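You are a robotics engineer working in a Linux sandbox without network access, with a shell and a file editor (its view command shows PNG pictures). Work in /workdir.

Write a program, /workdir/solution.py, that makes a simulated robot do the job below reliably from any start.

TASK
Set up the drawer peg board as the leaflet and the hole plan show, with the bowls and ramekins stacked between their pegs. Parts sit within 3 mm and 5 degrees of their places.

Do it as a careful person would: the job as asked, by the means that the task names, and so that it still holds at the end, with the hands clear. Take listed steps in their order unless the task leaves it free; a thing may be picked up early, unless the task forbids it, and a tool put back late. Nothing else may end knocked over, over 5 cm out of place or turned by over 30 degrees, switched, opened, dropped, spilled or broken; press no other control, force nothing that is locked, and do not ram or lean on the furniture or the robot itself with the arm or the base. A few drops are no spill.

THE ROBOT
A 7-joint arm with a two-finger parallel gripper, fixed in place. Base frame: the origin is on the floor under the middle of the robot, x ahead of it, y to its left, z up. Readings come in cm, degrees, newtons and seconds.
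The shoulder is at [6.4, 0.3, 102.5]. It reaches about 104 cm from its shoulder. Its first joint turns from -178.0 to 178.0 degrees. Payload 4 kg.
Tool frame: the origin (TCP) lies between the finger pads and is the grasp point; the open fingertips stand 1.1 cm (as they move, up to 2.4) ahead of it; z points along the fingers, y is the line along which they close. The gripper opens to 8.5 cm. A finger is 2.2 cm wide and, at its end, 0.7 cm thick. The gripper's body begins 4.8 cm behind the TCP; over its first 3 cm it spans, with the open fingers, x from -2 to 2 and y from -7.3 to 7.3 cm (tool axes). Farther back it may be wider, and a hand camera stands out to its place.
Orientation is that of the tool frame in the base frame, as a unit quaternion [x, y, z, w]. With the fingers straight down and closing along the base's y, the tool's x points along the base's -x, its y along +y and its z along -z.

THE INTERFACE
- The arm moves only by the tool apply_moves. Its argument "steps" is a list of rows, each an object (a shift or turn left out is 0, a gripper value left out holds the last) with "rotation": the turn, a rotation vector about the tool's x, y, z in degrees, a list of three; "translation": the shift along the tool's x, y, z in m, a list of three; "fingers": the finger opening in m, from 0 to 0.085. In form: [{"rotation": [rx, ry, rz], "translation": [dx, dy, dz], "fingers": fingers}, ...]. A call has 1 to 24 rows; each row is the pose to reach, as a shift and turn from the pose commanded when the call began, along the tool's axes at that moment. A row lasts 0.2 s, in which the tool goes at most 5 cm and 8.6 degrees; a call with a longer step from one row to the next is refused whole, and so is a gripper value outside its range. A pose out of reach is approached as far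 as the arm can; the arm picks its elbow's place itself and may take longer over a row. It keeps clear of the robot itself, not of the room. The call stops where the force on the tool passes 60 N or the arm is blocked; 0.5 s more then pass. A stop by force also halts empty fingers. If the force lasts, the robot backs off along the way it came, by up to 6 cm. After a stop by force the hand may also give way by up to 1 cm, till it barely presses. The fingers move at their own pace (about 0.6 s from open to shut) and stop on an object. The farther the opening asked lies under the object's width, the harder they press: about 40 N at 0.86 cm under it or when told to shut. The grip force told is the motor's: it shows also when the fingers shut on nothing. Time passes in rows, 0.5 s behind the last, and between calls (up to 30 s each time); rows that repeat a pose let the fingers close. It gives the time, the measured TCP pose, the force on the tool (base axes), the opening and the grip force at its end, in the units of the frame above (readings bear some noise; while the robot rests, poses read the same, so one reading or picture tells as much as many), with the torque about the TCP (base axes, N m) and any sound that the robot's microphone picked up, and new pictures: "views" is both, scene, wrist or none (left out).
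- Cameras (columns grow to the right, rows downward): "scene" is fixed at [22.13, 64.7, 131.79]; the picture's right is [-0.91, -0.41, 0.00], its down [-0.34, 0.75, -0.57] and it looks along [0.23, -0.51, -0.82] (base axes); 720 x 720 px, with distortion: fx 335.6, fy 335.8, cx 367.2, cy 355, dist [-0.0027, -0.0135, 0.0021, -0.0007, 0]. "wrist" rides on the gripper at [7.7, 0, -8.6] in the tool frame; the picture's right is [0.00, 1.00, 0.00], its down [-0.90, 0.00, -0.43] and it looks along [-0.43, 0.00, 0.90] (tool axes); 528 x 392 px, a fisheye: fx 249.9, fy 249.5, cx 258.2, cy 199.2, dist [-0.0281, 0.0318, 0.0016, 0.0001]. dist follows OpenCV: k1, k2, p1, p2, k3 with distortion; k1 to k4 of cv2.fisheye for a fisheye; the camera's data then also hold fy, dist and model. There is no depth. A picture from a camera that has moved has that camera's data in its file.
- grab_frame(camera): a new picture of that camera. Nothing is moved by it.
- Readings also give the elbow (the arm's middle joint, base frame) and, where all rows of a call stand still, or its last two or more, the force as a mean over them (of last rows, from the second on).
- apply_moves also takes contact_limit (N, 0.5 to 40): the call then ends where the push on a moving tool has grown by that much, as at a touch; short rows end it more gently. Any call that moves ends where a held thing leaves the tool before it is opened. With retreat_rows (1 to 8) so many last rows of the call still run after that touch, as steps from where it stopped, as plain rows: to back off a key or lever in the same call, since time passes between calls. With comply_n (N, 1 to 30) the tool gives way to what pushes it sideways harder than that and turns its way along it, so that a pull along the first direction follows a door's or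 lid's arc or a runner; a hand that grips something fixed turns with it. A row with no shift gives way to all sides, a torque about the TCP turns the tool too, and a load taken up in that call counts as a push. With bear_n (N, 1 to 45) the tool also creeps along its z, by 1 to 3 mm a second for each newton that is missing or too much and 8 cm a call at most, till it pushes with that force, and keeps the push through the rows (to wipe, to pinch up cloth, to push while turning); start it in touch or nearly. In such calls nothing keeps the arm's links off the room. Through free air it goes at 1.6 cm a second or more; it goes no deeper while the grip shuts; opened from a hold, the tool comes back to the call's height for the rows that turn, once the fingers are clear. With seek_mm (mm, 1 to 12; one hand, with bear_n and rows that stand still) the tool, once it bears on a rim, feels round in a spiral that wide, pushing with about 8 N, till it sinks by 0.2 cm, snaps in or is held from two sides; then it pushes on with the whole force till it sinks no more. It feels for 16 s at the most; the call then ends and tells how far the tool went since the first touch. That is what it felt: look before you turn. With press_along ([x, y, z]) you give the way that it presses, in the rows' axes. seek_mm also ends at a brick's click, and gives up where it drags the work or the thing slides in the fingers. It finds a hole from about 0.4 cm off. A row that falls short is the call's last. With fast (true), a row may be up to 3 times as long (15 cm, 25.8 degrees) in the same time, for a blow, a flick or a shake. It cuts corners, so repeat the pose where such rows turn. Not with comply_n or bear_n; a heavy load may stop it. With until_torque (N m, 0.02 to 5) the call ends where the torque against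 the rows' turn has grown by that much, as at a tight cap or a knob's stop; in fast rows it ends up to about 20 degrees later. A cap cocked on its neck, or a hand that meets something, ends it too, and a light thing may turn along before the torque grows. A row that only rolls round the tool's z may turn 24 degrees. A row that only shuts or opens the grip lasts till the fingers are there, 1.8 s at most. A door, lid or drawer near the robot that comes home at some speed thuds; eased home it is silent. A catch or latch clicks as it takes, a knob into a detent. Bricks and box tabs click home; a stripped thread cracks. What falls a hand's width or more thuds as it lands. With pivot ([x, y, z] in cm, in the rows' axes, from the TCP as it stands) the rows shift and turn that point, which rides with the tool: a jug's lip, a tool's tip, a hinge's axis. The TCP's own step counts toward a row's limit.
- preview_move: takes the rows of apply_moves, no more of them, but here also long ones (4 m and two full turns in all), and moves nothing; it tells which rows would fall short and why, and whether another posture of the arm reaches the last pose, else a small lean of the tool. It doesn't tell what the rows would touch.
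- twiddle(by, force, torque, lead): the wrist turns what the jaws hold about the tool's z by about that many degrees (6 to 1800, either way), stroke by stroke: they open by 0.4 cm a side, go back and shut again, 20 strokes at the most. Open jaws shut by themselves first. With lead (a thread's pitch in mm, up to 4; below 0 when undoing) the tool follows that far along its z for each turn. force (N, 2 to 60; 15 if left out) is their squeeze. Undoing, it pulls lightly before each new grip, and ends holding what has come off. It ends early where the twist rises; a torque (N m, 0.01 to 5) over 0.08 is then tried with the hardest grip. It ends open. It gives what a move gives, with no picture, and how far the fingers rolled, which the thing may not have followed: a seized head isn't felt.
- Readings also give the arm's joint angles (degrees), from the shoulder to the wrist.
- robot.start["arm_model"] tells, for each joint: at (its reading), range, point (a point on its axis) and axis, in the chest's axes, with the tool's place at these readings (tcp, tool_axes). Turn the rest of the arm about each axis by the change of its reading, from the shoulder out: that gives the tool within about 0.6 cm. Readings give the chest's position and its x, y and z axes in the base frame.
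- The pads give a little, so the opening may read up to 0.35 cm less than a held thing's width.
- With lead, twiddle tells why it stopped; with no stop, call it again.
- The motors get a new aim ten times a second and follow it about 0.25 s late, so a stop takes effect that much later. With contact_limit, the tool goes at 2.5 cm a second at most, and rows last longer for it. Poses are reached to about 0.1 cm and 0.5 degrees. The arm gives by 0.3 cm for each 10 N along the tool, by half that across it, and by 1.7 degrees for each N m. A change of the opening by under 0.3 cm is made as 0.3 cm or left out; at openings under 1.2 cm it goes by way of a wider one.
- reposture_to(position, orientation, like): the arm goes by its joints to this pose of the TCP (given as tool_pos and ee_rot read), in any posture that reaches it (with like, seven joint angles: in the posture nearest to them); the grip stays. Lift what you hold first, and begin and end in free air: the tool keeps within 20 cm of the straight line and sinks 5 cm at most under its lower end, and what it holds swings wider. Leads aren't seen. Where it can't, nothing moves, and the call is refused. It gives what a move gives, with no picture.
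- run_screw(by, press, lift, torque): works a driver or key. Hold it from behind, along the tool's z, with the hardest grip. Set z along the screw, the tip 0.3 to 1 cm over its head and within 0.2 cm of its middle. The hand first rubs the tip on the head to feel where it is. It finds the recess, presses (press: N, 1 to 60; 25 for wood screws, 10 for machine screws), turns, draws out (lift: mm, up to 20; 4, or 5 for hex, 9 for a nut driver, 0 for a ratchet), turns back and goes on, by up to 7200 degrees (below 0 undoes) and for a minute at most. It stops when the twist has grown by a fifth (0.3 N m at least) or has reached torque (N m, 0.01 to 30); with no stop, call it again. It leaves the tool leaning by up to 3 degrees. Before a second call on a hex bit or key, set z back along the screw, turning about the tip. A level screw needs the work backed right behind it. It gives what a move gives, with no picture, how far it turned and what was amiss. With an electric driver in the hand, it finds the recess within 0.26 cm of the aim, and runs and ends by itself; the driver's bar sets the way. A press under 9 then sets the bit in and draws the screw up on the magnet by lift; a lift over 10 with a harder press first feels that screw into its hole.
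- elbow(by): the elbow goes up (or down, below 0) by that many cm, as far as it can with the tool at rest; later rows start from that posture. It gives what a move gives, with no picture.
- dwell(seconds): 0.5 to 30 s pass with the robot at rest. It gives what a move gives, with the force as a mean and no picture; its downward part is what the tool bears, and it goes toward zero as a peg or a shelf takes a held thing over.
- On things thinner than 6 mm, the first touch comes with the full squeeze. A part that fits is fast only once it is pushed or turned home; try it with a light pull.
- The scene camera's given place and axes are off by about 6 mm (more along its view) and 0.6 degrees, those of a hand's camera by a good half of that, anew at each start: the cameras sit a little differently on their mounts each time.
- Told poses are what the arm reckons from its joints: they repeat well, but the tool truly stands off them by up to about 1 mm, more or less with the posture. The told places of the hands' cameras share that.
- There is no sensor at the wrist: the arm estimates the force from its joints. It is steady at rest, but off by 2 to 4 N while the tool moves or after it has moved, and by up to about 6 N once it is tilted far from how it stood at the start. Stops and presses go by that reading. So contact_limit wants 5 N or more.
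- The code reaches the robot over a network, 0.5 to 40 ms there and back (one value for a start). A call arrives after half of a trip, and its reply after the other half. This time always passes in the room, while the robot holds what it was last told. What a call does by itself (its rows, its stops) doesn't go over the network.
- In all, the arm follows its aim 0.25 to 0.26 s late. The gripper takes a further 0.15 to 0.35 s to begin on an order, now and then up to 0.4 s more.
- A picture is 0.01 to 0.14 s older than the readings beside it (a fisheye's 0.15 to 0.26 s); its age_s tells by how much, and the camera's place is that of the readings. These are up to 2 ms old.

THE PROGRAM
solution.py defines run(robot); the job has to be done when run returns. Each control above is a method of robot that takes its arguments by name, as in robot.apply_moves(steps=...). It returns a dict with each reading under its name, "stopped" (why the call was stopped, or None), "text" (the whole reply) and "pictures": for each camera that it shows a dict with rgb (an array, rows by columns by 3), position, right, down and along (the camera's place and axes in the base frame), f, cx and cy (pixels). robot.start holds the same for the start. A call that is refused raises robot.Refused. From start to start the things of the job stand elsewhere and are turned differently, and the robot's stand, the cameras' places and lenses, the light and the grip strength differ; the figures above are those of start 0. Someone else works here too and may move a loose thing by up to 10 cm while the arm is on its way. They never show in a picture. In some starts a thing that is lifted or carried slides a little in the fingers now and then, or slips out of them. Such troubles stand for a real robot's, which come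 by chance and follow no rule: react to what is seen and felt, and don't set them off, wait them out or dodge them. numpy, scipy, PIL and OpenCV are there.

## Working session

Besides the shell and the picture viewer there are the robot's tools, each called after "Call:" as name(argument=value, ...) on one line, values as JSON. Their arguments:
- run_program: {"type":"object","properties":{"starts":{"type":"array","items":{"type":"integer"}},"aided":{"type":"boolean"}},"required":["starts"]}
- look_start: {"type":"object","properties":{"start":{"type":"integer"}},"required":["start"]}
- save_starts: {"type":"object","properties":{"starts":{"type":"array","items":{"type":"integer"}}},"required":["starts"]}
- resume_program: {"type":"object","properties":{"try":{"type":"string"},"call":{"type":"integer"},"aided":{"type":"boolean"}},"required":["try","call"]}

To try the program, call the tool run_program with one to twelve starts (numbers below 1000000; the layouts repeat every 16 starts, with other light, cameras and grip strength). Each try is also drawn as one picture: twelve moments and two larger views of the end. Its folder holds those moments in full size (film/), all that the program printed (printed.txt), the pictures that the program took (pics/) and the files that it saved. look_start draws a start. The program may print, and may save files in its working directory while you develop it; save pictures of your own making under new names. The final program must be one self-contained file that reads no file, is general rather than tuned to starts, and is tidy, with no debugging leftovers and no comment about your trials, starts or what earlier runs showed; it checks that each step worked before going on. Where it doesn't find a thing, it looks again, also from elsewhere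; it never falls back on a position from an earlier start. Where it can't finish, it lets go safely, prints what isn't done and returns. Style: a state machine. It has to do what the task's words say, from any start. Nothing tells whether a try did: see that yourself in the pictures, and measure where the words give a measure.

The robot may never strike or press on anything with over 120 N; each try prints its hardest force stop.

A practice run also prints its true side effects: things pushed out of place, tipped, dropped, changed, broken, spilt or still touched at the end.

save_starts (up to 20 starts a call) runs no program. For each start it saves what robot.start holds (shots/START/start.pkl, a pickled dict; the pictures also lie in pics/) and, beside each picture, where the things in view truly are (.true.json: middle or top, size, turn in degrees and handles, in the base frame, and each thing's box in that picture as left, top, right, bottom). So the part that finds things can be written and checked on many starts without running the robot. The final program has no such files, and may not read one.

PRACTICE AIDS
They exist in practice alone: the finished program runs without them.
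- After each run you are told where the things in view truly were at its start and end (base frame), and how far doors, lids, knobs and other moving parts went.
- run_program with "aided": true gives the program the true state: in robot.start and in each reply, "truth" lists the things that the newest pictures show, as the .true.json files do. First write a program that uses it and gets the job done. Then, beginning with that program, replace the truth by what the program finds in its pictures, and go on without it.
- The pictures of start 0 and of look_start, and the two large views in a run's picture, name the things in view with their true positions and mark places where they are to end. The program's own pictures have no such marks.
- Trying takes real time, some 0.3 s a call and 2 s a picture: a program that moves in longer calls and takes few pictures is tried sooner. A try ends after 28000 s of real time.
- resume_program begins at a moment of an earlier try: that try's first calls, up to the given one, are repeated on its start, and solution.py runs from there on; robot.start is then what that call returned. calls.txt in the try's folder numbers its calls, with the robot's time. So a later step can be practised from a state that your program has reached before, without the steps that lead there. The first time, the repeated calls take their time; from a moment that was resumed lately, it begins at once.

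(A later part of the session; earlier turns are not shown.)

View /workdir/tmp/z.png

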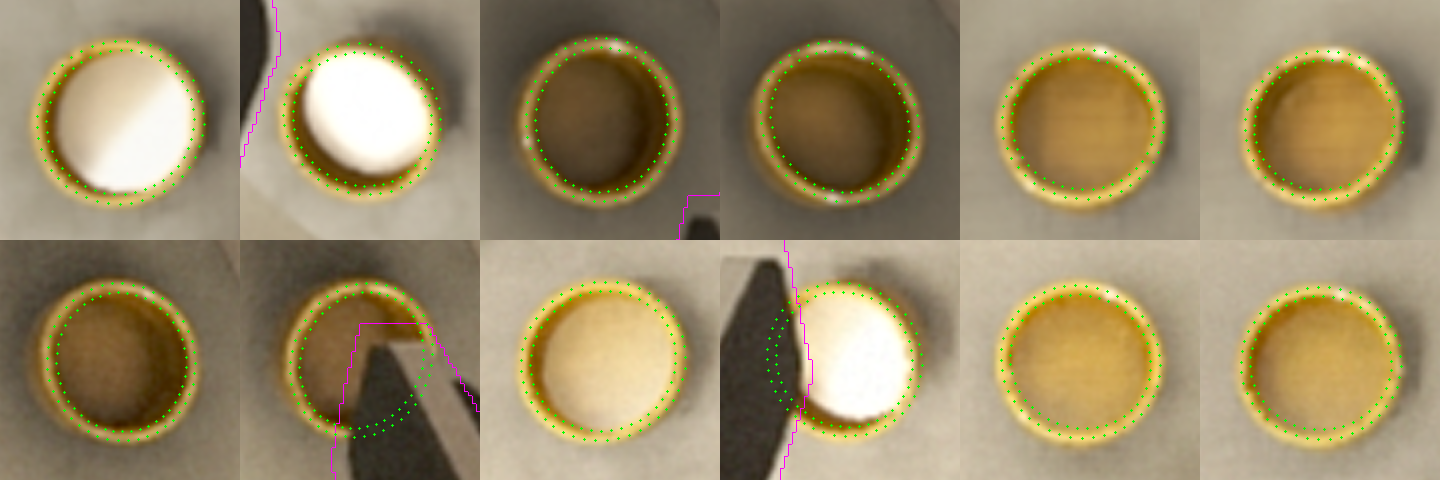

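```bash
cd /workdir && wc -l src/*.py dev/*.py && cat src/10_geometry.py src/25_hand.py src/30_colour.py src/35_parts.py
```

```text
   176 src/10_geometry.py
   117 src/20_board.py
    54 src/25_hand.py
    45 src/30_colour.py
   182 src/35_parts.py
    68 src/40_find.py
    24 src/45_stereo.py
   116 src/48_survey.py
   111 src/50_arm.py
   111 src/60_room.py
   195 src/70_plan.py
   489 src/80_job.py
    40 dev/base.py
    30 dev/e1.py
    56 dev/e2.py
    46 dev/e3.py
    93 dev/e4.py
    75 dev/e5.py
    82 dev/e6.py
    38 dev/head.py
    47 dev/wrap.py
  2195 total
from copy import copy
from enum import Enum, auto
from functools import lru_cache
from typing import NamedTuple

import cv2
import numpy as np
from scipy.optimize import least_squares
from scipy.spatial import Delaunay, cKDTree
from scipy.spatial.transform import Rotation

UP = np.array([0.0, 0.0, 1.0])
PITCH = 4.0
HOLE_RADIUS = 0.43
GRID = np.array([[PITCH * (c - 4), PITCH * (r - 2), 0.0] for r in range(5) for c in range(9)])
DOTS = GRID + 0.06 * UP


def turn(axis, degrees):
    return spin(np.radians(degrees) * np.eye(3)["xyz".index(axis)])


def spin(rotation_vector):
    return cv2.Rodrigues(np.asarray(rotation_vector, float))[0]


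def unit(v):
    return v / np.linalg.norm(v, axis=-1, keepdims=True)


def dot(a, b):
    return (a * b).sum(-1, keepdims=True)


def circle(normal, count):
    """Unit vectors all round, square to the normal."""
    a = unit(np.cross(normal, [0.6, 0.8, 0.0] if abs(normal[2]) > 0.3 else UP))
    angle = np.arange(count) * 2 * np.pi / count
    return np.outer(np.cos(angle), a) + np.outer(np.sin(angle), np.cross(normal, a))


def wrap(degrees):
    return (degrees + 180.0) % 360.0 - 180.0


def heading(v):
    return float(np.degrees(np.arctan2(v[1], v[0])))


def flat_distance(a, b):
    return float(np.hypot(a[0] - b[0], a[1] - b[1]))


def angle_between(a, b):
    return float(np.degrees(np.arccos(np.clip((np.trace(a.T @ b) - 1) / 2, -1, 1))))


def righting(direction, wanted):
    """The smallest turn that brings one direction onto another."""
    axis = np.cross(direction, wanted)
    size = np.linalg.norm(axis)
    return spin(axis / max(size, 1e-9) * np.arctan2(size, direction @ wanted))


def between(path, step):
    """Poses at most `step` cm and 7.5 degrees apart along a path of poses, slowing down at each of them."""
    poses = []
    for (position, axes), (goal, goal_axes) in zip(path, path[1:]):
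        swing = Rotation.from_matrix(axes.T @ goal_axes).as_rotvec()
        count = int(max(np.linalg.norm(goal - position) / step, np.degrees(np.linalg.norm(swing)) / 7.5) + 0.999)
        pace = np.array([0.5, *np.ones(count - 1), 0.5, 0.0] if count > 1 else [1.0, 0.0])
        poses += [(position + part * (goal - position), axes @ spin(part * swing)) for part in np.cumsum(pace) / pace.sum()]
    return poses


def hand_axes(facing, pitch=0.0, roll=0.0):
    """Tool axes with the fingers down and the camera on the side of the compass angle `facing`.

    A pitch swings the fingertips toward the camera's side, a roll toward the tool's +y.
    """
    return turn("z", facing) @ np.diag([1.0, -1.0, -1.0]) @ turn("y", pitch) @ turn("x", -roll)


class View:
    """A picture with its camera; `mount` corrects the told place (turn and shift in camera axes)."""

    def __init__(self, picture, mount=np.zeros(6)):
        self.picture = picture
        self.rgb = np.asarray(picture["rgb"], np.float32)
        u, _, vt = np.linalg.svd(np.array([picture["right"], picture["down"], picture["along"]], float).T)
        self.told_axes = u @ vt
        self.told_place = np.array(picture["position"], float)
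        self.focal = np.array([picture["f"], picture.get("fy", picture["f"])], float)
        self.middle = np.array([picture["cx"], picture["cy"]], float)
        self.dist = np.zeros(5)
        told = np.asarray(picture.get("dist", []), float)
        self.dist[:len(told)] = told
        self.fisheye = picture.get("model") == "fisheye"
        self.clear = np.ones(self.rgb.shape[:2], np.uint8)
        self.set_mount(mount)

    def set_mount(self, mount):
        self.axes = self.told_axes @ spin(mount[:3])
        self.place = self.told_place + self.told_axes @ mount[3:]

    def project(self, points):
        c = (np.asarray(points, float) - self.place) @ self.axes
        k = self.dist
        if self.fisheye:
            r = np.maximum(np.hypot(c[..., 0], c[..., 1]), 1e-9)
            t = np.minimum(np.arctan2(r, c[..., 2]), 1.6)
            t2 = t * t
            plane = c[..., :2] * (t * (1 + t2 * (k[0] + t2 * (k[1] + t2 * (k[2] + t2 * k[3])))) / r)[..., None]
        else:
            plane = c[..., :2] / np.maximum(c[..., 2:], 1e-3)
            x, y = plane[..., 0], plane[..., 1]
            r2 = np.minimum(x * x + y * y, 3.0)
            gain = 1 + r2 * (k[0] + r2 * (k[1] + r2 * k[4]))
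            x, y = np.clip(x, -3, 3), np.clip(y, -3, 3)
            plane = np.stack([x * gain + 2 * k[2] * x * y + k[3] * (r2 + 2 * x * x),
                              y * gain + 2 * k[3] * x * y + k[2] * (r2 + 2 * y * y)], -1)
        return plane * self.focal + self.middle

    def at_pixels(self, image, pixels):
        """Values of an image of this view at these pixels, and which of them are in clear sight."""
        shape = pixels.shape[:-1]
        grid = np.clip(pixels, -9, 9999).astype(np.float32).reshape(-1, shape[-1], 2)
        values = cv2.remap(image, grid, None, cv2.INTER_LINEAR, borderMode=cv2.BORDER_REPLICATE)
        seen = cv2.remap(self.clear, grid, None, cv2.INTER_NEAREST) > 0
        return values.reshape(shape + image.shape[2:]), seen.reshape(shape)

    def at(self, image, points):
        return self.at_pixels(image, self.project(points))


class Board:
    """The peg board: the top of its middle hole, and the heading from column 1 to column 9."""

    def __init__(self, centre, yaw):
        self.centre = np.array(centre, float)
        self.yaw = float(yaw)
        self.axes = turn("z", yaw)

    def point(self, local):
        return self.centre + np.asarray(local, float) @ self.axes.T

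    def local(self, points):
        return (np.asarray(points, float) - self.centre) @ self.axes

    def hole(self, name):
        return self.point(GRID[9 * "ABCDE".index(name[0]) + int(name[1]) - 1])


def plane_points(centre, axes, half_size, per_cm):
    """A raster of points on a level plane."""
    u, v = (np.arange(-int(h * per_cm), int(h * per_cm) + 1) / per_cm for h in half_size)
    return centre + u[None, :, None] * axes[:, 0] + v[:, None, None] * axes[:, 1]


def measure_holes(view, board):
    """Indices and exact pixels of those holes that show cleanly near where `board` puts them."""
    patch = plane_points(np.zeros(3), np.eye(3), (0.9, 0.9), 15)
    reach = np.hypot(patch[..., 0], patch[..., 1])
    ring = (reach > 0.66) & (reach < 0.86)
    spots = board.point(DOTS)
    red = np.ascontiguousarray(view.rgb[..., 0])
    for window in (0.9, 0.75, 0.65, 0.65):
        values, seen = view.at(red, spots[:, None, None] + patch)
        wood = np.maximum(np.median(values[:, ring], axis=1), 1.0)[:, None, None]
        dark = np.clip((0.85 * wood - values) / (0.55 * wood), 0, 1) * (reach < window)
        area = dark.sum((1, 2))
        spots = spots + (dark[..., None] * patch).sum((1, 2)) / np.maximum(area, 1e-6)[:, None]
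    radius = np.sqrt(area / np.pi) / 15
    clean = (values[:, ring] < 0.62 * wood[:, 0]).mean(1) < 0.03
    good = seen.all((1, 2)) & clean & (wood[:, 0, 0] > 45) & (np.abs(radius - HOLE_RADIUS) < 0.1)
    return np.flatnonzero(good), view.project(spots[good])


WIDE = 8.5


def fingertip_reach(opening):
    """How far the fingertips stand ahead of the TCP; they swing forward as they close."""
    return np.sqrt(5.75 ** 2 - (opening / 2 - 0.57) ** 2) - 3.3


def finger_parts(opening):
    """The fingers as prisms along the tool's x: (half width, corners in y and z)."""
    y, z = opening / 2, fingertip_reach(opening)
    driver = np.array([5.5, -6.35]) + opening / 8.5 * np.array([0.7, -2.35])
    one = [(1.1, [(y, z), (y + 0.8, z), (y + 0.8, z - 3.75), (y, z - 3.75)]),
           (1.4, [(y, z - 3.6), (y + 1.3, z - 3.3), (y + 3.1, z - 4.7), (y + 3.1, z - 5.7), (y + 0.2, z - 5.7)]),
           (1.95, [(y + 0.05, z - 3.9), (y + 1.2, z - 3.9), (2.0, -8.6), (0.6, -8.6)]),
           (1.4, [(y + 3.1, z - 4.7), driver + [1.0, 0.6], driver + [1.0, -0.7], (2.5, -9.9), (2.0, -8.6),
                  (y + 1.2, z - 3.9)])]
    return [(half, np.array(corners) * [side, 1]) for half, corners in one for side in (-1, 1)]


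def prism_points(half, corners, spacing):
    """Points along all edges of a prism."""
    ring = np.concatenate([np.linspace(a, b, int(np.linalg.norm(b - a) / spacing) + 2)[:-1]
                           for a, b in zip(corners, np.roll(corners, -1, 0))])
    return np.concatenate([np.column_stack([np.full(len(ring), x), ring]) for x in (-half, 0.0, half)])


def mask_hand(view, position, axes, opening):
    """Strikes the hand and the fisheye's black corners from the view's clear sight."""
    rows, columns = np.indices(view.clear.shape)
    view.clear = (np.hypot(columns - view.middle[0], rows - view.middle[1]) < 262).astype(np.uint8)
    hidden = np.zeros_like(view.clear)
    palm = (2.0, np.array([(-3.6, -5.9), (3.6, -5.9), (3.6, -9.5), (-3.6, -9.5)]))
    for half, corners in finger_parts(opening) + [palm]:
        pixels = view.project(position + prism_points(half, corners, 1.0) @ axes.T)
        cv2.fillConvexPoly(hidden, cv2.convexHull(np.round(pixels).astype(np.int32)), 1)
    view.clear[cv2.dilate(hidden, np.ones((3, 3), np.uint8)) > 0] = 0
    return view


@lru_cache(maxsize=None)
def hand_points(opening, camera):
    """Points all over the fingers, the hand and its camera, in the tool's frame."""
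    def block(low, high):
        return np.stack(np.meshgrid(*np.linspace(low, high, 4).T), -1).reshape(-1, 3)

    fingers = [prism_points(half, corners, 0.8) for half, corners in finger_parts(opening)]
    body = [(3.75 if depth < 15 else 4.7) * circle(UP, 18) - depth * UP for depth in np.arange(7.0, 34.0, 2.0)]
    fittings = [block(np.add(camera, [-1.7, -1.6, -2.4]), np.add(camera, [2.2, 1.6, 1.2])),
                block([3.5, -1.2, -12.0], [camera[0], 1.2, -9.5]), block([-5.6, -2.5, -13.0], [-3.0, 2.5, -8.8]),
                block([3.0, -4.5, -20.0], [8.0, 4.5, -15.0])]
    return np.concatenate(fingers + body + fittings)


def table_grey(view, board):
    """The colour of the bare table round the board, which serves as this camera's neutral."""
    local = plane_points(np.array([0.0, -0.25, -1.5]), np.eye(3), (23.0, 15.0), 2).reshape(-1, 3)
    local = local[(np.abs(local[:, 0]) > 20.5) | (np.abs(local[:, 1]) > 13.0)]
    colours, seen = view.at(view.rgb, board.point(local))
    colours = colours[seen & (colours.min(1) > 30) & (colours.max(1) < 250)]
    tint = np.median(colours / colours[:, 1:2], axis=0)
    return tint / tint.mean()


def ramp(x, low, high):
    return np.clip((x - low) / (high - low), 0.0, 1.0)


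def paint(view, grey):
    """Gives the view a soft mask and a strength image for each kind of part."""
    view.even = cv2.GaussianBlur(view.rgb, (0, 0), 0.6) / grey.astype(np.float32)
    r, g, b = cv2.split(view.even)
    soft = cv2.GaussianBlur(view.even, (0, 0), 0.7) + 4.0
    x, y = np.log(soft[..., 0] / soft[..., 1]), np.log(soft[..., 2] / soft[..., 1])
    lit = ramp(soft.max(2), 20, 32)
    view.mask = {
        "blue bowl": lit * ramp(y, 0.14, 0.26) * ramp(-x, 0.0, 0.08),
        "teal bowl": lit * ramp(-x, 0.14, 0.28) * ramp(y, -0.26, -0.16) * ramp(-y - 0.4 * x, -0.1, 0.0),
        "ramekin": lit * ramp(-y, 0.45, 0.62) * ramp(x, 0.03, 0.1) * ramp(-x - 0.12 * y, -0.36, -0.3),
        "peg": ramp(soft.max(2), 11, 17) * ramp(x + 0.35 * y, 0.05, 0.11) * ramp(y, -0.68, -0.54) * ramp(-x, -0.62, -0.5),
    }
    view.tone = np.log(view.even + 12.0)
    view.strength = {"blue bowl": b - r, "teal bowl": g - r, "ramekin": r - b}
    return view


def peak_place(response):
    """The exact place of the highest value in each row."""
    best = response[:, 1:-1].argmax(1) + 1
    rows = np.arange(len(response))
    left, top, right = (response[rows, best + k] for k in (-1, 0, 1))
    return best + np.clip(0.5 * (left - right) / np.minimum(left - 2 * top + right, -1e-6), -0.5, 0.5), top


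def peaks(score, span, least):
    """Where an image is the highest within a square of this span, and above `least`."""
    return (score >= cv2.dilate(score, np.ones((span, span), np.uint8))) & (score > least)


class Kind(NamedTuple):
    """The shape of one kind of part. `height` runs from foot to rim; a stack grows by `step` a part."""
    name: str
    radius: float
    foot_radius: float
    height: float
    lip: float
    step: float = 0.0


PEG = Kind("peg", 0.98, 0.98, 8.0, 0.35)
BLUE = Kind("blue bowl", 5.91, 2.9, 5.0, 0.2, 1.1)
TEAL = Kind("teal bowl", 4.41, 2.2, 3.85, 0.2, 1.1)
RAMEKIN = Kind("ramekin", 2.74, 2.7, 3.22, 0.16, 2.62)
PIN = 1.0


class Part:
    """A peg or a dish, by the middle of its top and the way its top faces."""

    def __init__(self, kind, top, up=UP):
        self.kind, self.top, self.up = kind, np.array(top, float), np.array(up, float)
        self.shares = np.zeros((1, 1))

    @property
    def foot(self):
        return self.top - self.kind.height * self.up

    @property
    def middle(self):
        return (self.top + self.foot) / 2

    @property
    def lean(self):
        return float(np.degrees(np.arccos(np.clip(self.up[2], -1, 1))))

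    @property
    def share(self):
        """How much of the outline fitted, in the view where it fitted best."""
        return float(self.shares.mean(1).max())

    def inverted(self):
        return Part(self.kind, self.foot, -self.up)

    def within(self, position, axes):
        """The part in the frame of a tool at this pose."""
        return Part(self.kind, (self.top - position) @ axes, self.up @ axes)

    def carried(self, position, axes):
        """The part, given in the tool's frame, when the tool is at this pose."""
        return Part(self.kind, position + axes @ self.top, axes @ self.up)

    def distance(self, points):
        """How far these points are from the part, taken as solid."""
        kind = self.kind
        below = (self.top - points) @ self.up
        aside = np.linalg.norm(points - self.top + below[..., None] * self.up, axis=-1)
        flare = (kind.radius - kind.foot_radius) / kind.height
        wall = (aside - kind.radius + flare * np.clip(below, 0, kind.height)) / np.hypot(1, flare)
        end = np.maximum(-below - (0.0 if kind is PEG else kind.lip), below - kind.height)
        return np.where((wall > 0) & (end > 0), np.hypot(wall, end), np.maximum(wall, end))

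    def surface(self):
        """Points spread over the part's outside."""
        depths = np.linspace(0, 1, 7)[:, None, None]
        radii = self.kind.radius + depths * (self.kind.foot_radius - self.kind.radius)
        spokes = circle(self.up, 10 if self.kind is PEG else 30)
        return (self.top - depths * self.kind.height * self.up + radii * spokes).reshape(-1, 3)


def peg_outline(view, top, up):
    """Pixels on a peg's outline (foot, top, flanks) and the outward direction at each, for any number of pegs."""
    top, up = top[..., None, :], up[..., None, :]
    flank, arc = np.linspace(0.6, PEG.height - 0.3, 11), np.linspace(-1, 1, 22)
    end = np.repeat([-1.0, 1.0, 0.0], 22)[:, None]
    sweep = np.concatenate([arc, arc, np.repeat([-1.0, 1.0], 11)])[:, None]
    depth = np.concatenate([np.repeat([PEG.height, PEG.lip], 22), flank, flank])[:, None]
    fillet = PEG.lip * (end > 0)
    radial = view.place - top - dot(view.place - top, up) * up
    graze = np.arccos(np.minimum(PEG.radius / np.linalg.norm(radial, axis=-1, keepdims=True), 1.0))
    beyond = end * (dot(view.place - top, up) + depth)
    angle = np.where(beyond > 0, np.pi - (np.pi - graze) * sweep, graze * sweep)
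    spoke = np.cos(angle) * unit(radial) + np.sin(angle) * np.cross(up, unit(radial))
    core = top - depth * up + (PEG.radius - fillet) * spoke
    ahead = dot(view.place - core, spoke)
    tangent = np.arccos(fillet / np.maximum(np.hypot(ahead, beyond), 0.5))
    slope = np.abs(end) * (np.arctan2(beyond, ahead) + np.where(beyond > 0, -tangent, tangent))
    normal = np.cos(slope) * spoke + end * np.sin(slope) * up
    pixels = view.project(core + fillet * normal)
    return pixels, unit(view.project(core + (fillet + 0.05) * normal) - pixels)


def rim_outline(view, part):
    """Pixels on the outer edge of a rim, and the direction off the rim at each. A ramekin adds its inner edge."""
    kind, spokes = part.kind, circle(part.up, 90)
    core = part.top + (kind.radius - kind.lip) * spokes
    normal = unit(np.cross(np.cross(part.up, spokes), core - view.place))
    normal *= np.sign(dot(normal, spokes))
    if kind is RAMEKIN:
        normal[::2] *= -1
    pixels = view.project(core + kind.lip * normal)
    return pixels, unit(view.project(core + (kind.lip + 0.05) * normal) - pixels)


def outline(view, part):
    return peg_outline(view, part.top, part.up) if part.kind is PEG else rim_outline(view, part)


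def peg_clearness(view, top, up):
    """How clearly the outline shows, from 0 to 1, for each of many supposed pegs."""
    pixels, outward = peg_outline(view, top, up)
    inside, seen = view.at_pixels(view.tone, pixels - 1.5 * outward)
    outside, also_seen = view.at_pixels(view.tone, pixels + 1.5 * outward)
    seen = (seen & also_seen).reshape(*seen.shape[:-1], 3, -1)
    step = np.tanh(np.abs(outside - inside).mean(-1) / 0.2).reshape(seen.shape)
    return ((step * seen).sum(-1) / np.maximum(seen.sum(-1), 8)).mean(-1)


def outline_edges(view, part, search):
    """The best edge within `search` cm of each outline point: pixel, outward direction, weight, and if in sight."""
    pixels, outward = outline(view, part)
    reach = int(3 * max(1.7, search * view.focal[0] / np.linalg.norm(part.middle - view.place)))
    line = pixels[:, None] + outward[:, None] * (np.arange(-reach - 5, reach + 6) / 3)[:, None]

    def shifted(values, by):
        return values[:, 5 + by:6 + by + 2 * reach]

    mask, seen = view.at_pixels(view.mask[part.kind.name], line)
    seen = shifted(seen, -3) & shifted(seen, 3)
    if part.kind is PEG:
        colours, _ = view.at_pixels(view.even, line)
        response = np.linalg.norm(shifted(colours, -3) - shifted(colours, 3), axis=2) / 3
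    else:
        strength, _ = view.at_pixels(view.strength[part.kind.name], line)
        response = shifted(strength, -2) - shifted(strength, 2)
        if part.kind is RAMEKIN:
            response *= shifted(mask, -3) / 2
            seen[1::2] &= dot(circle(part.up, 90)[1::2], view.place - part.top) < part.kind.radius
        else:
            response *= shifted(mask, -5) * (1.2 - shifted(mask, 5))
    place, height = peak_place(response * seen)
    inner = (place > 1.1) & (place < 2 * reach - 1.1)
    return pixels + outward * ((place - reach) / 3)[:, None], outward, inner * ramp(height, 2.0, 8.0), seen[:, reach]


def fit_part(views, part, spread, axes=np.eye(3), pivot=None, search=None):
    """Fits a part's outline in these views.

    `spread` tells how far it may have moved: three shifts along `axes` and three turns about them at `pivot`.
    """
    spread = np.array(spread, float)
    free = np.flatnonzero(spread)
    pivot = part.middle if pivot is None else pivot
    search = search or (0.3 if part.kind is PEG else 1.0)

    def moved(x):
        change = np.zeros(6)
        change[free] = x * spread[free]
        rotation = spin(axes @ np.radians(change[3:]))
        return Part(part.kind, pivot + rotation @ (part.top - pivot) + axes @ change[:3], rotation @ part.up)

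    def gaps(x):
        guess = moved(x)
        return np.array([dot(outline(view, guess)[0] - e[0], e[1])[:, 0] for view, e in zip(views, edges)])

    def misfit(x):
        scaled = gaps(x) / softness
        return np.append(weights * softness * np.sign(scaled) * np.sqrt(np.log1p(scaled ** 2)), 0.5 * x)

    x = np.zeros(len(free))
    for narrowing, softness in ((1.0, 2.0), (0.5, 0.8), (0.25, 0.5)):
        edges = [outline_edges(view, moved(x), search * narrowing) for view in views]
        weights = np.array([e[2] for e in edges])
        x = least_squares(misfit, x, max_nfev=25).x
    fitted = moved(x)
    sections = (len(views), 3 if part.kind is PEG else 1, -1)
    seen = np.array([e[3] for e in edges]).reshape(sections)
    fits = ((np.abs(gaps(x)) < 1.0) & (weights > 0.25)).reshape(sections) & seen
    fitted.shares = fits.sum(2) / np.maximum(seen.sum(2), 0.4 * seen.shape[2])
    return fitted
```

```bash
cd /workdir && cat src/40_find.py src/48_survey.py src/50_arm.py
```

```text
LEVEL, ANY_WAY = (1.0, 1.0, 0, 0, 0, 0), (1.0, 1.0, 1.0, 12, 12, 12)


def standing_pegs(view, centre, axes, half_size):
    """Upright pegs whose tops show within a level rectangle round `centre`."""
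    points = plane_points(centre, axes, half_size, 3)
    brown = np.mean([view.at(view.mask[PEG.name] * view.clear, points - depth * UP)[0] for depth in range(8)], axis=0)
    likely = brown > 0.45
    score = np.zeros(brown.shape, np.float32)
    if likely.any():
        score[likely] = peg_clearness(view, points[likely], UP) * brown[likely] ** 0.5
    pegs = [fit_part([view], Part(PEG, top), LEVEL) for top in points[peaks(score, 13, 0.45)]]
    return [peg for peg in pegs if peg.share > 0.6]


def upright_dishes(view, kind, centre, axes, half_size):
    """Dishes whose rims show within a level rectangle round `centre`."""
    points = plane_points(centre, axes, np.add(half_size, kind.radius), 4)
    mask, seen = view.at(view.mask[kind.name], points)
    seen = seen.astype(np.float32)

    def mean_over(inner, outer):
        reach = np.hypot(*(np.indices((2 * int(4 * outer) + 3,) * 2) - int(4 * outer) - 1)) / 4
        ring = ((reach >= inner) & (reach <= outer)).astype(np.float32)
        total, share = (cv2.filter2D(image, -1, ring / ring.sum(), borderType=cv2.BORDER_CONSTANT)
                        for image in (mask * seen, seen))
        return total / np.maximum(share, 0.55)

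    score = mean_over(kind.radius - 0.8, kind.radius - 0.15) - mean_over(kind.radius + 0.25, kind.radius + 1.0)
    return [fit_part([view], Part(kind, top), LEVEL) for top in points[peaks(score, 15, 0.35)]]


def settle_lying(views, middle, direction):
    """The lying peg that best fits these views near this middle and heading; its ends may be swapped."""
    along, aside, lift, swing, slope = (a.ravel() for a in np.meshgrid(
        np.arange(-1.5, 1.6, 0.3), np.arange(-0.6, 0.7, 0.3), (-0.75, 0, 0.75), np.radians(np.arange(-8, 9, 4)),
        (-0.2, 0, 0.2)))
    axes = turn("z", direction)
    ups = unit(np.column_stack([np.cos(swing), np.sin(swing), slope])) @ axes.T
    tops = middle + np.column_stack([along, aside, lift]) @ axes.T + ups * PEG.height / 2
    best = sum(peg_clearness(view, tops, ups) for view in views).argmax()
    return fit_part(views, Part(PEG, tops[best], ups[best]), ANY_WAY, search=0.5)


def brown_bars(view, centre, axes, half_size):
    """Middles and headings of brown patches, level with `centre`, that have a lying peg's size."""
    points = plane_points(centre, axes, half_size, 3)
    mask, seen = view.at(view.mask[PEG.name], points)
    x, y = np.meshgrid(*[np.arange(-18, 19) / 3] * 2)
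    angles, scores = np.arange(0, 180, 10), []
    for angle in np.radians(angles):
        along, aside = np.abs(x * np.cos(angle) + y * np.sin(angle)), np.abs(y * np.cos(angle) - x * np.sin(angle))
        body = (along < 3.9) & (aside < 0.9)
        border = (along < 5.4) & (aside < 2.0) & ((along > 4.5) | (aside > 1.4))
        scores.append(cv2.filter2D(mask * seen, -1, body / body.sum() - 0.7 * border / border.sum()))
    found = peaks(np.max(scores, axis=0), 9, 0.35)
    return list(zip(points[found], angles[np.argmax(scores, axis=0)[found]] + heading(axes[:, 0])))


def pin_contrast(view, peg):
    """How much the place of the pin stands out from the ground on both sides of it."""
    aside = unit(np.cross(peg.up, view.place - peg.foot))
    points = peg.foot - np.linspace(0.35, 0.8, 4)[:, None, None] * peg.up + np.linspace(-0.9, 0.9, 13)[:, None] * aside
    tone, seen = view.at(view.tone, points)
    contrast = np.minimum(*(np.abs(tone[:, 4:9] - tone[:, [side]]).mean((1, 2)) for side in (0, -1)))
    return float(contrast.mean()) if seen.all() else np.nan


def best_views(views, part, count=4):
    """The views that show most of the part, from steeply above and near by."""
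    def merit(view):
        sight = unit(view.place - part.top)[2]
        shown = view.at(view.clear, part.surface()[:30])[1].mean()
        return shown * sight ** 2 * (sight > 0.55)

    merits = np.array([merit(view) for view in views])
    return [views[k] for k in np.argsort(-merits)[:count] if merits[k] > 0.15]


def confirmed(part, least=0.55):
    """Whether the outline fitted in at least two views."""
    return (part.shares.mean(1) > least).sum() >= 2


def brownness(view, peg, depths):
    """The share of a peg's axis, at these depths below its top, that looks brown; NaN if out of sight."""
    aside = unit(np.cross(peg.up, view.place - peg.top))
    points = peg.top - np.asarray(depths)[:, None, None] * peg.up + np.array([-0.6, 0.0, 0.6])[:, None] * aside
    brown, seen = view.at(view.mask[PEG.name], points)
    return float(brown[seen].mean()) if seen.mean() > 0.5 else np.nan


def without(view, parts):
    """A copy of the view in which these parts count as out of sight."""
    view = copy(view)
    view.clear = view.clear.copy()
    hidden = np.zeros_like(view.clear)
    for part in parts:
        cv2.fillConvexPoly(hidden, cv2.convexHull(np.round(view.project(part.surface())).astype(np.int32)), 1)
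    view.clear[cv2.dilate(hidden, np.ones((5, 5), np.uint8)) > 0] = 0
    return view


def peg_stands(views, peg):
    """Whether a peg stands at this place, judged by its top, which nothing hides."""
    views = best_views(views, peg, 5)
    if not views:
        return False
    fitted = fit_part(views, peg, (0.2, 0.2, 0.2, 0, 0, 0))
    shown = [shares[1] > 0.45 and brownness(view, fitted, (0.0, 0.7, 1.4, 2.1)) > 0.4
             for view, shares in zip(views, fitted.shares)]
    return sum(shown) >= min(2, len(views)) and np.linalg.norm(fitted.top - peg.top) < 0.5


def stack_top(views, places):
    """The highest dish near any of these places, which lie one above the other; or None."""
    for place in reversed(places):
        near = best_views(views, place)
        dish = fit_part(near, place, (0.7, 0.7, 0.5, 3, 3, 0)) if near else None
        if dish and confirmed(dish) and dish.top[2] > place.top[2] - 0.55 * place.kind.step:
            return dish
    return None


def gather(views, guesses, spread, known):
    """Those guessed parts that are none of the known ones, and that several views agree on."""
    found = []
    for guess in sorted(guesses, key=lambda part: -part.share):
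        near = best_views(views, guess)
        if len(near) < 2 or any(flat_distance(guess.top, other.top) < 0.8 * (guess.kind.radius + other.kind.radius)
                                for other in known + found):
            continue
        part = fit_part(near, guess, spread)
        if confirmed(part):
            found.append(part)
    return found


def fallen_pegs(views, room):
    """Pegs that lie about, the clearest first."""
    views = [without(view, [part for part in room.parts() if part.kind is PEG and part.lean < 45]) for view in views]
    centre, found, tried = room.board.point([0, -5, 0.25]), [], []
    for view in views:
        for middle, direction in brown_bars(view, centre, room.board.axes, (52, 32)):
            guess = Part(PEG, middle + turn("z", direction)[:, 0] * PEG.height / 2, turn("z", direction)[:, 0])
            near = best_views(views, guess)
            if sum(brownness(other, guess, np.arange(1.0, 7.5)) > 0.3 for other in near) < max(2, len(near) - 1):
                continue
            if any(np.linalg.norm(middle - other) < 1.0 for other in tried) or any(peg.distance(middle) < 0.5 for peg in found):
                continue
            tried.append(middle)
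            peg = settle_lying(near, middle, direction)
            brown = np.array([brownness(other, peg, np.arange(0.5, 8.0)) for other in near])
            crowded = room.clutter is not None and room.clutter.query(peg.middle + UP)[0] < 1.2
            dbg("   bar", room.board.local(peg.middle), round(peg.lean), peg.shares.mean(1), brown, crowded)  # dbg
            if ((peg.shares.mean(1) > 0.55) & (brown > 0.45)).sum() >= 2 and not crowded and peg.middle[2] > room.table + 0.4:
                found.append(peg)
    return sorted(found, key=lambda peg: -peg.shares.mean())


def take_stock(views, room):
    """Reads from the views which parts are in place, and where the others are."""
    board = room.board
    room.seated = {hole for hole in PEG_HOLES if peg_stands(views, room.peg_at(hole))}
    room.loose = []
    for kind, (count, _) in STACKS.items():
        places = [room.dish_at(kind, level) for level in range(count)]
        dish = stack_top(views, places)
        room.stacked[kind] = 0 if dish is None else int(np.clip(round((dish.top[2] - places[0].top[2]) / kind.step), 0, count - 1)) + 1
        if dish is not None and flat_distance(dish.top, places[0].top) > 0.6:
            room.stacked[kind] -= 1
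            room.loose.append(dish)
    centre = board.point([0, -5, 0])
    if len(room.seated) < len(PEG_HOLES):
        guesses = [peg for view in views for peg in standing_pegs(view, centre + 7.9 * UP, board.axes, (45, 27))]
        room.loose += gather(views, guesses, (0.5, 0.5, 0.1, 0, 0, 0), room.parts())
    for kind, (count, _) in STACKS.items():
        if room.stacked[kind] < count:
            guesses = [dish for view in views for dish in upright_dishes(view, kind, centre + (kind.height - 1.2) * UP, board.axes, (54, 34))
                       if dish.share > 0.4]
            dishes = gather(views, guesses, (1, 1, 1, 5, 5, 0), [part for part in room.parts() if part.kind is not PEG])
            room.loose += [dish for dish in dishes if -0.7 < dish.foot[2] - room.table < 5.0]


class Halted(Exception):
    """A move ended before its goal."""


class Arm:
    """Moves the arm by poses in the base frame, and keeps its commanded and its measured pose."""

    def __init__(self, robot):
        self.robot = robot
        model = robot.start["arm_model"]
        points = np.array(model["point"], float)
        self.shoulder = points[1] + robot.start["chest position"]
        self.upper_arm, self.forearm = np.linalg.norm(points[[3, 5]] - points[[1, 3]], axis=1)
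        self.hand_length = np.linalg.norm(points[5] - model["tcp"])
        self.note(robot.start)
        self.aim, self.aim_axes = self.position, self.axes
        self.fingers = min(self.opening, WIDE)

    def note(self, reply):
        self.reply = reply
        self.position = np.array(reply["tool_pos"], float)
        self.axes = Rotation.from_quat(reply["ee_rot"]).as_matrix()
        self.opening = float(reply["opening"])

    def azimuth(self, point):
        return heading(point - self.shoulder)

    def joints_for(self, position, axes, slack=2.5):
        """Joint angles for a pose with the elbow straight up, or None where the arm cannot well take it."""
        wrist = position - self.hand_length * axes[:, 2] - self.shoulder
        span, a, b = np.linalg.norm(wrist), self.upper_arm, self.forearm
        if not 0.39 * (a + b) < span < a + b - slack or np.hypot(*wrist[:2]) < 18:
            return None
        bend = np.degrees(np.arccos((span ** 2 - a * a - b * b) / (2 * a * b)))
        tilt = np.degrees(np.arccos(wrist[2] / span) - np.arccos((span ** 2 + a * a - b * b) / (2 * a * span)))
        hand = (turn("z", heading(wrist)) @ turn("y", tilt + bend)).T @ axes @ turn("z", 180)
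        swing = (heading(hand[:, 2]) + 90) % 180 - 90
        hand = turn("z", -swing) @ hand
        nod = np.degrees(np.arctan2(hand[0, 2], hand[2, 2]))
        roll = -heading((turn("y", -nod) @ hand)[:, 0])
        if abs(nod) > 110 or abs(roll) > 160:
            return None
        return np.array([heading(wrist), tilt, 0.0, bend, -swing, nod, roll])

    def elbow_offset(self):
        """How far the elbow has wandered sideways."""
        outward = turn("z", self.azimuth(self.position - self.hand_length * self.axes[:, 2]))
        return abs((self.reply["elbow"] - self.shoulder) @ outward[:, 1])

    def rows(self, poses):
        return [{"translation": ((position - self.aim) @ self.aim_axes / 100).tolist(),
                 "rotation": Rotation.from_matrix(self.aim_axes.T @ axes).as_rotvec(degrees=True).tolist(),
                 "fingers": self.fingers / 100} for position, axes in poses]

    def can_follow(self, path):
        return "fall short" not in self.robot.preview_move(steps=self.rows(path))["text"]

    def send(self, poses, **options):
        self.note(self.robot.apply_moves(steps=self.rows(poses), **options))
        self.aim, self.aim_axes = poses[-1]
        return self.reply["stopped"]

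    def halt(self, why):
        self.aim, self.aim_axes = self.position, self.axes
        raise Halted(why)

    def go(self, *path, step=4.0, picture=False):
        """Moves through poses (position, axes), easing in and out of each; may end with a sharp picture."""
        poses = between([(self.aim, self.aim_axes), *path], step)
        poses += poses[-1:] * (3 if picture else 0)
        for first in range(0, len(poses), 24):
            stopped = self.send(poses[first:first + 24], **{"views": "wrist"} if picture and first + 24 >= len(poses) else {})
            if stopped or np.linalg.norm(self.position - self.aim) > 1.2 or angle_between(self.axes, self.aim_axes) > 4:
                self.halt(stopped or "the arm fell short")
        self.aim = self.aim + 0.2 * (self.position - self.aim)

    def shift(self, by, **options):
        self.go((self.aim + by, self.aim_axes), **options)

    def feel(self, by, limit, step=0.5):
        """Moves slowly in a straight line, up to a touch of `limit` newtons; tells whether there was one."""
        start, way = self.aim, unit(by)
        count = min(23, int(np.linalg.norm(by) / step) + 1)
        poses = [(start + by * (k + 1) / count, self.aim_axes) for k in range(count)]
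        stopped = self.send(poses + poses[-1:], contact_limit=limit)
        if stopped and "now the measured" in stopped:
            self.halt(stopped)
        if stopped:
            self.aim = start + way * ((self.position - start) @ way)
        return bool(stopped)

    def bring(self, point, target, limit, step=0.5):
        """Feels its way until a point that rides with the tool is at the target; tells of a touch."""
        return self.feel(target - (self.aim + self.position) / 2 - self.axes @ point, limit, step)

    def grip(self, opening):
        self.fingers = opening
        self.send([(self.aim, self.aim_axes)] * 2)

    def repose(self, position, axes):
        """Goes to a pose by the joints, into the posture with the elbow straight up."""
        like = self.joints_for(position, axes, 0.5)
        if like is None:
            raise Halted("no posture for the pose")
        self.note(self.robot.reposture_to(position=position.tolist(), like=like.tolist(),
                                          orientation=Rotation.from_matrix(axes).as_quat().tolist()))
        self.aim, self.aim_axes = position, axes
        if self.reply["stopped"]:
            self.halt(self.reply["stopped"])
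```

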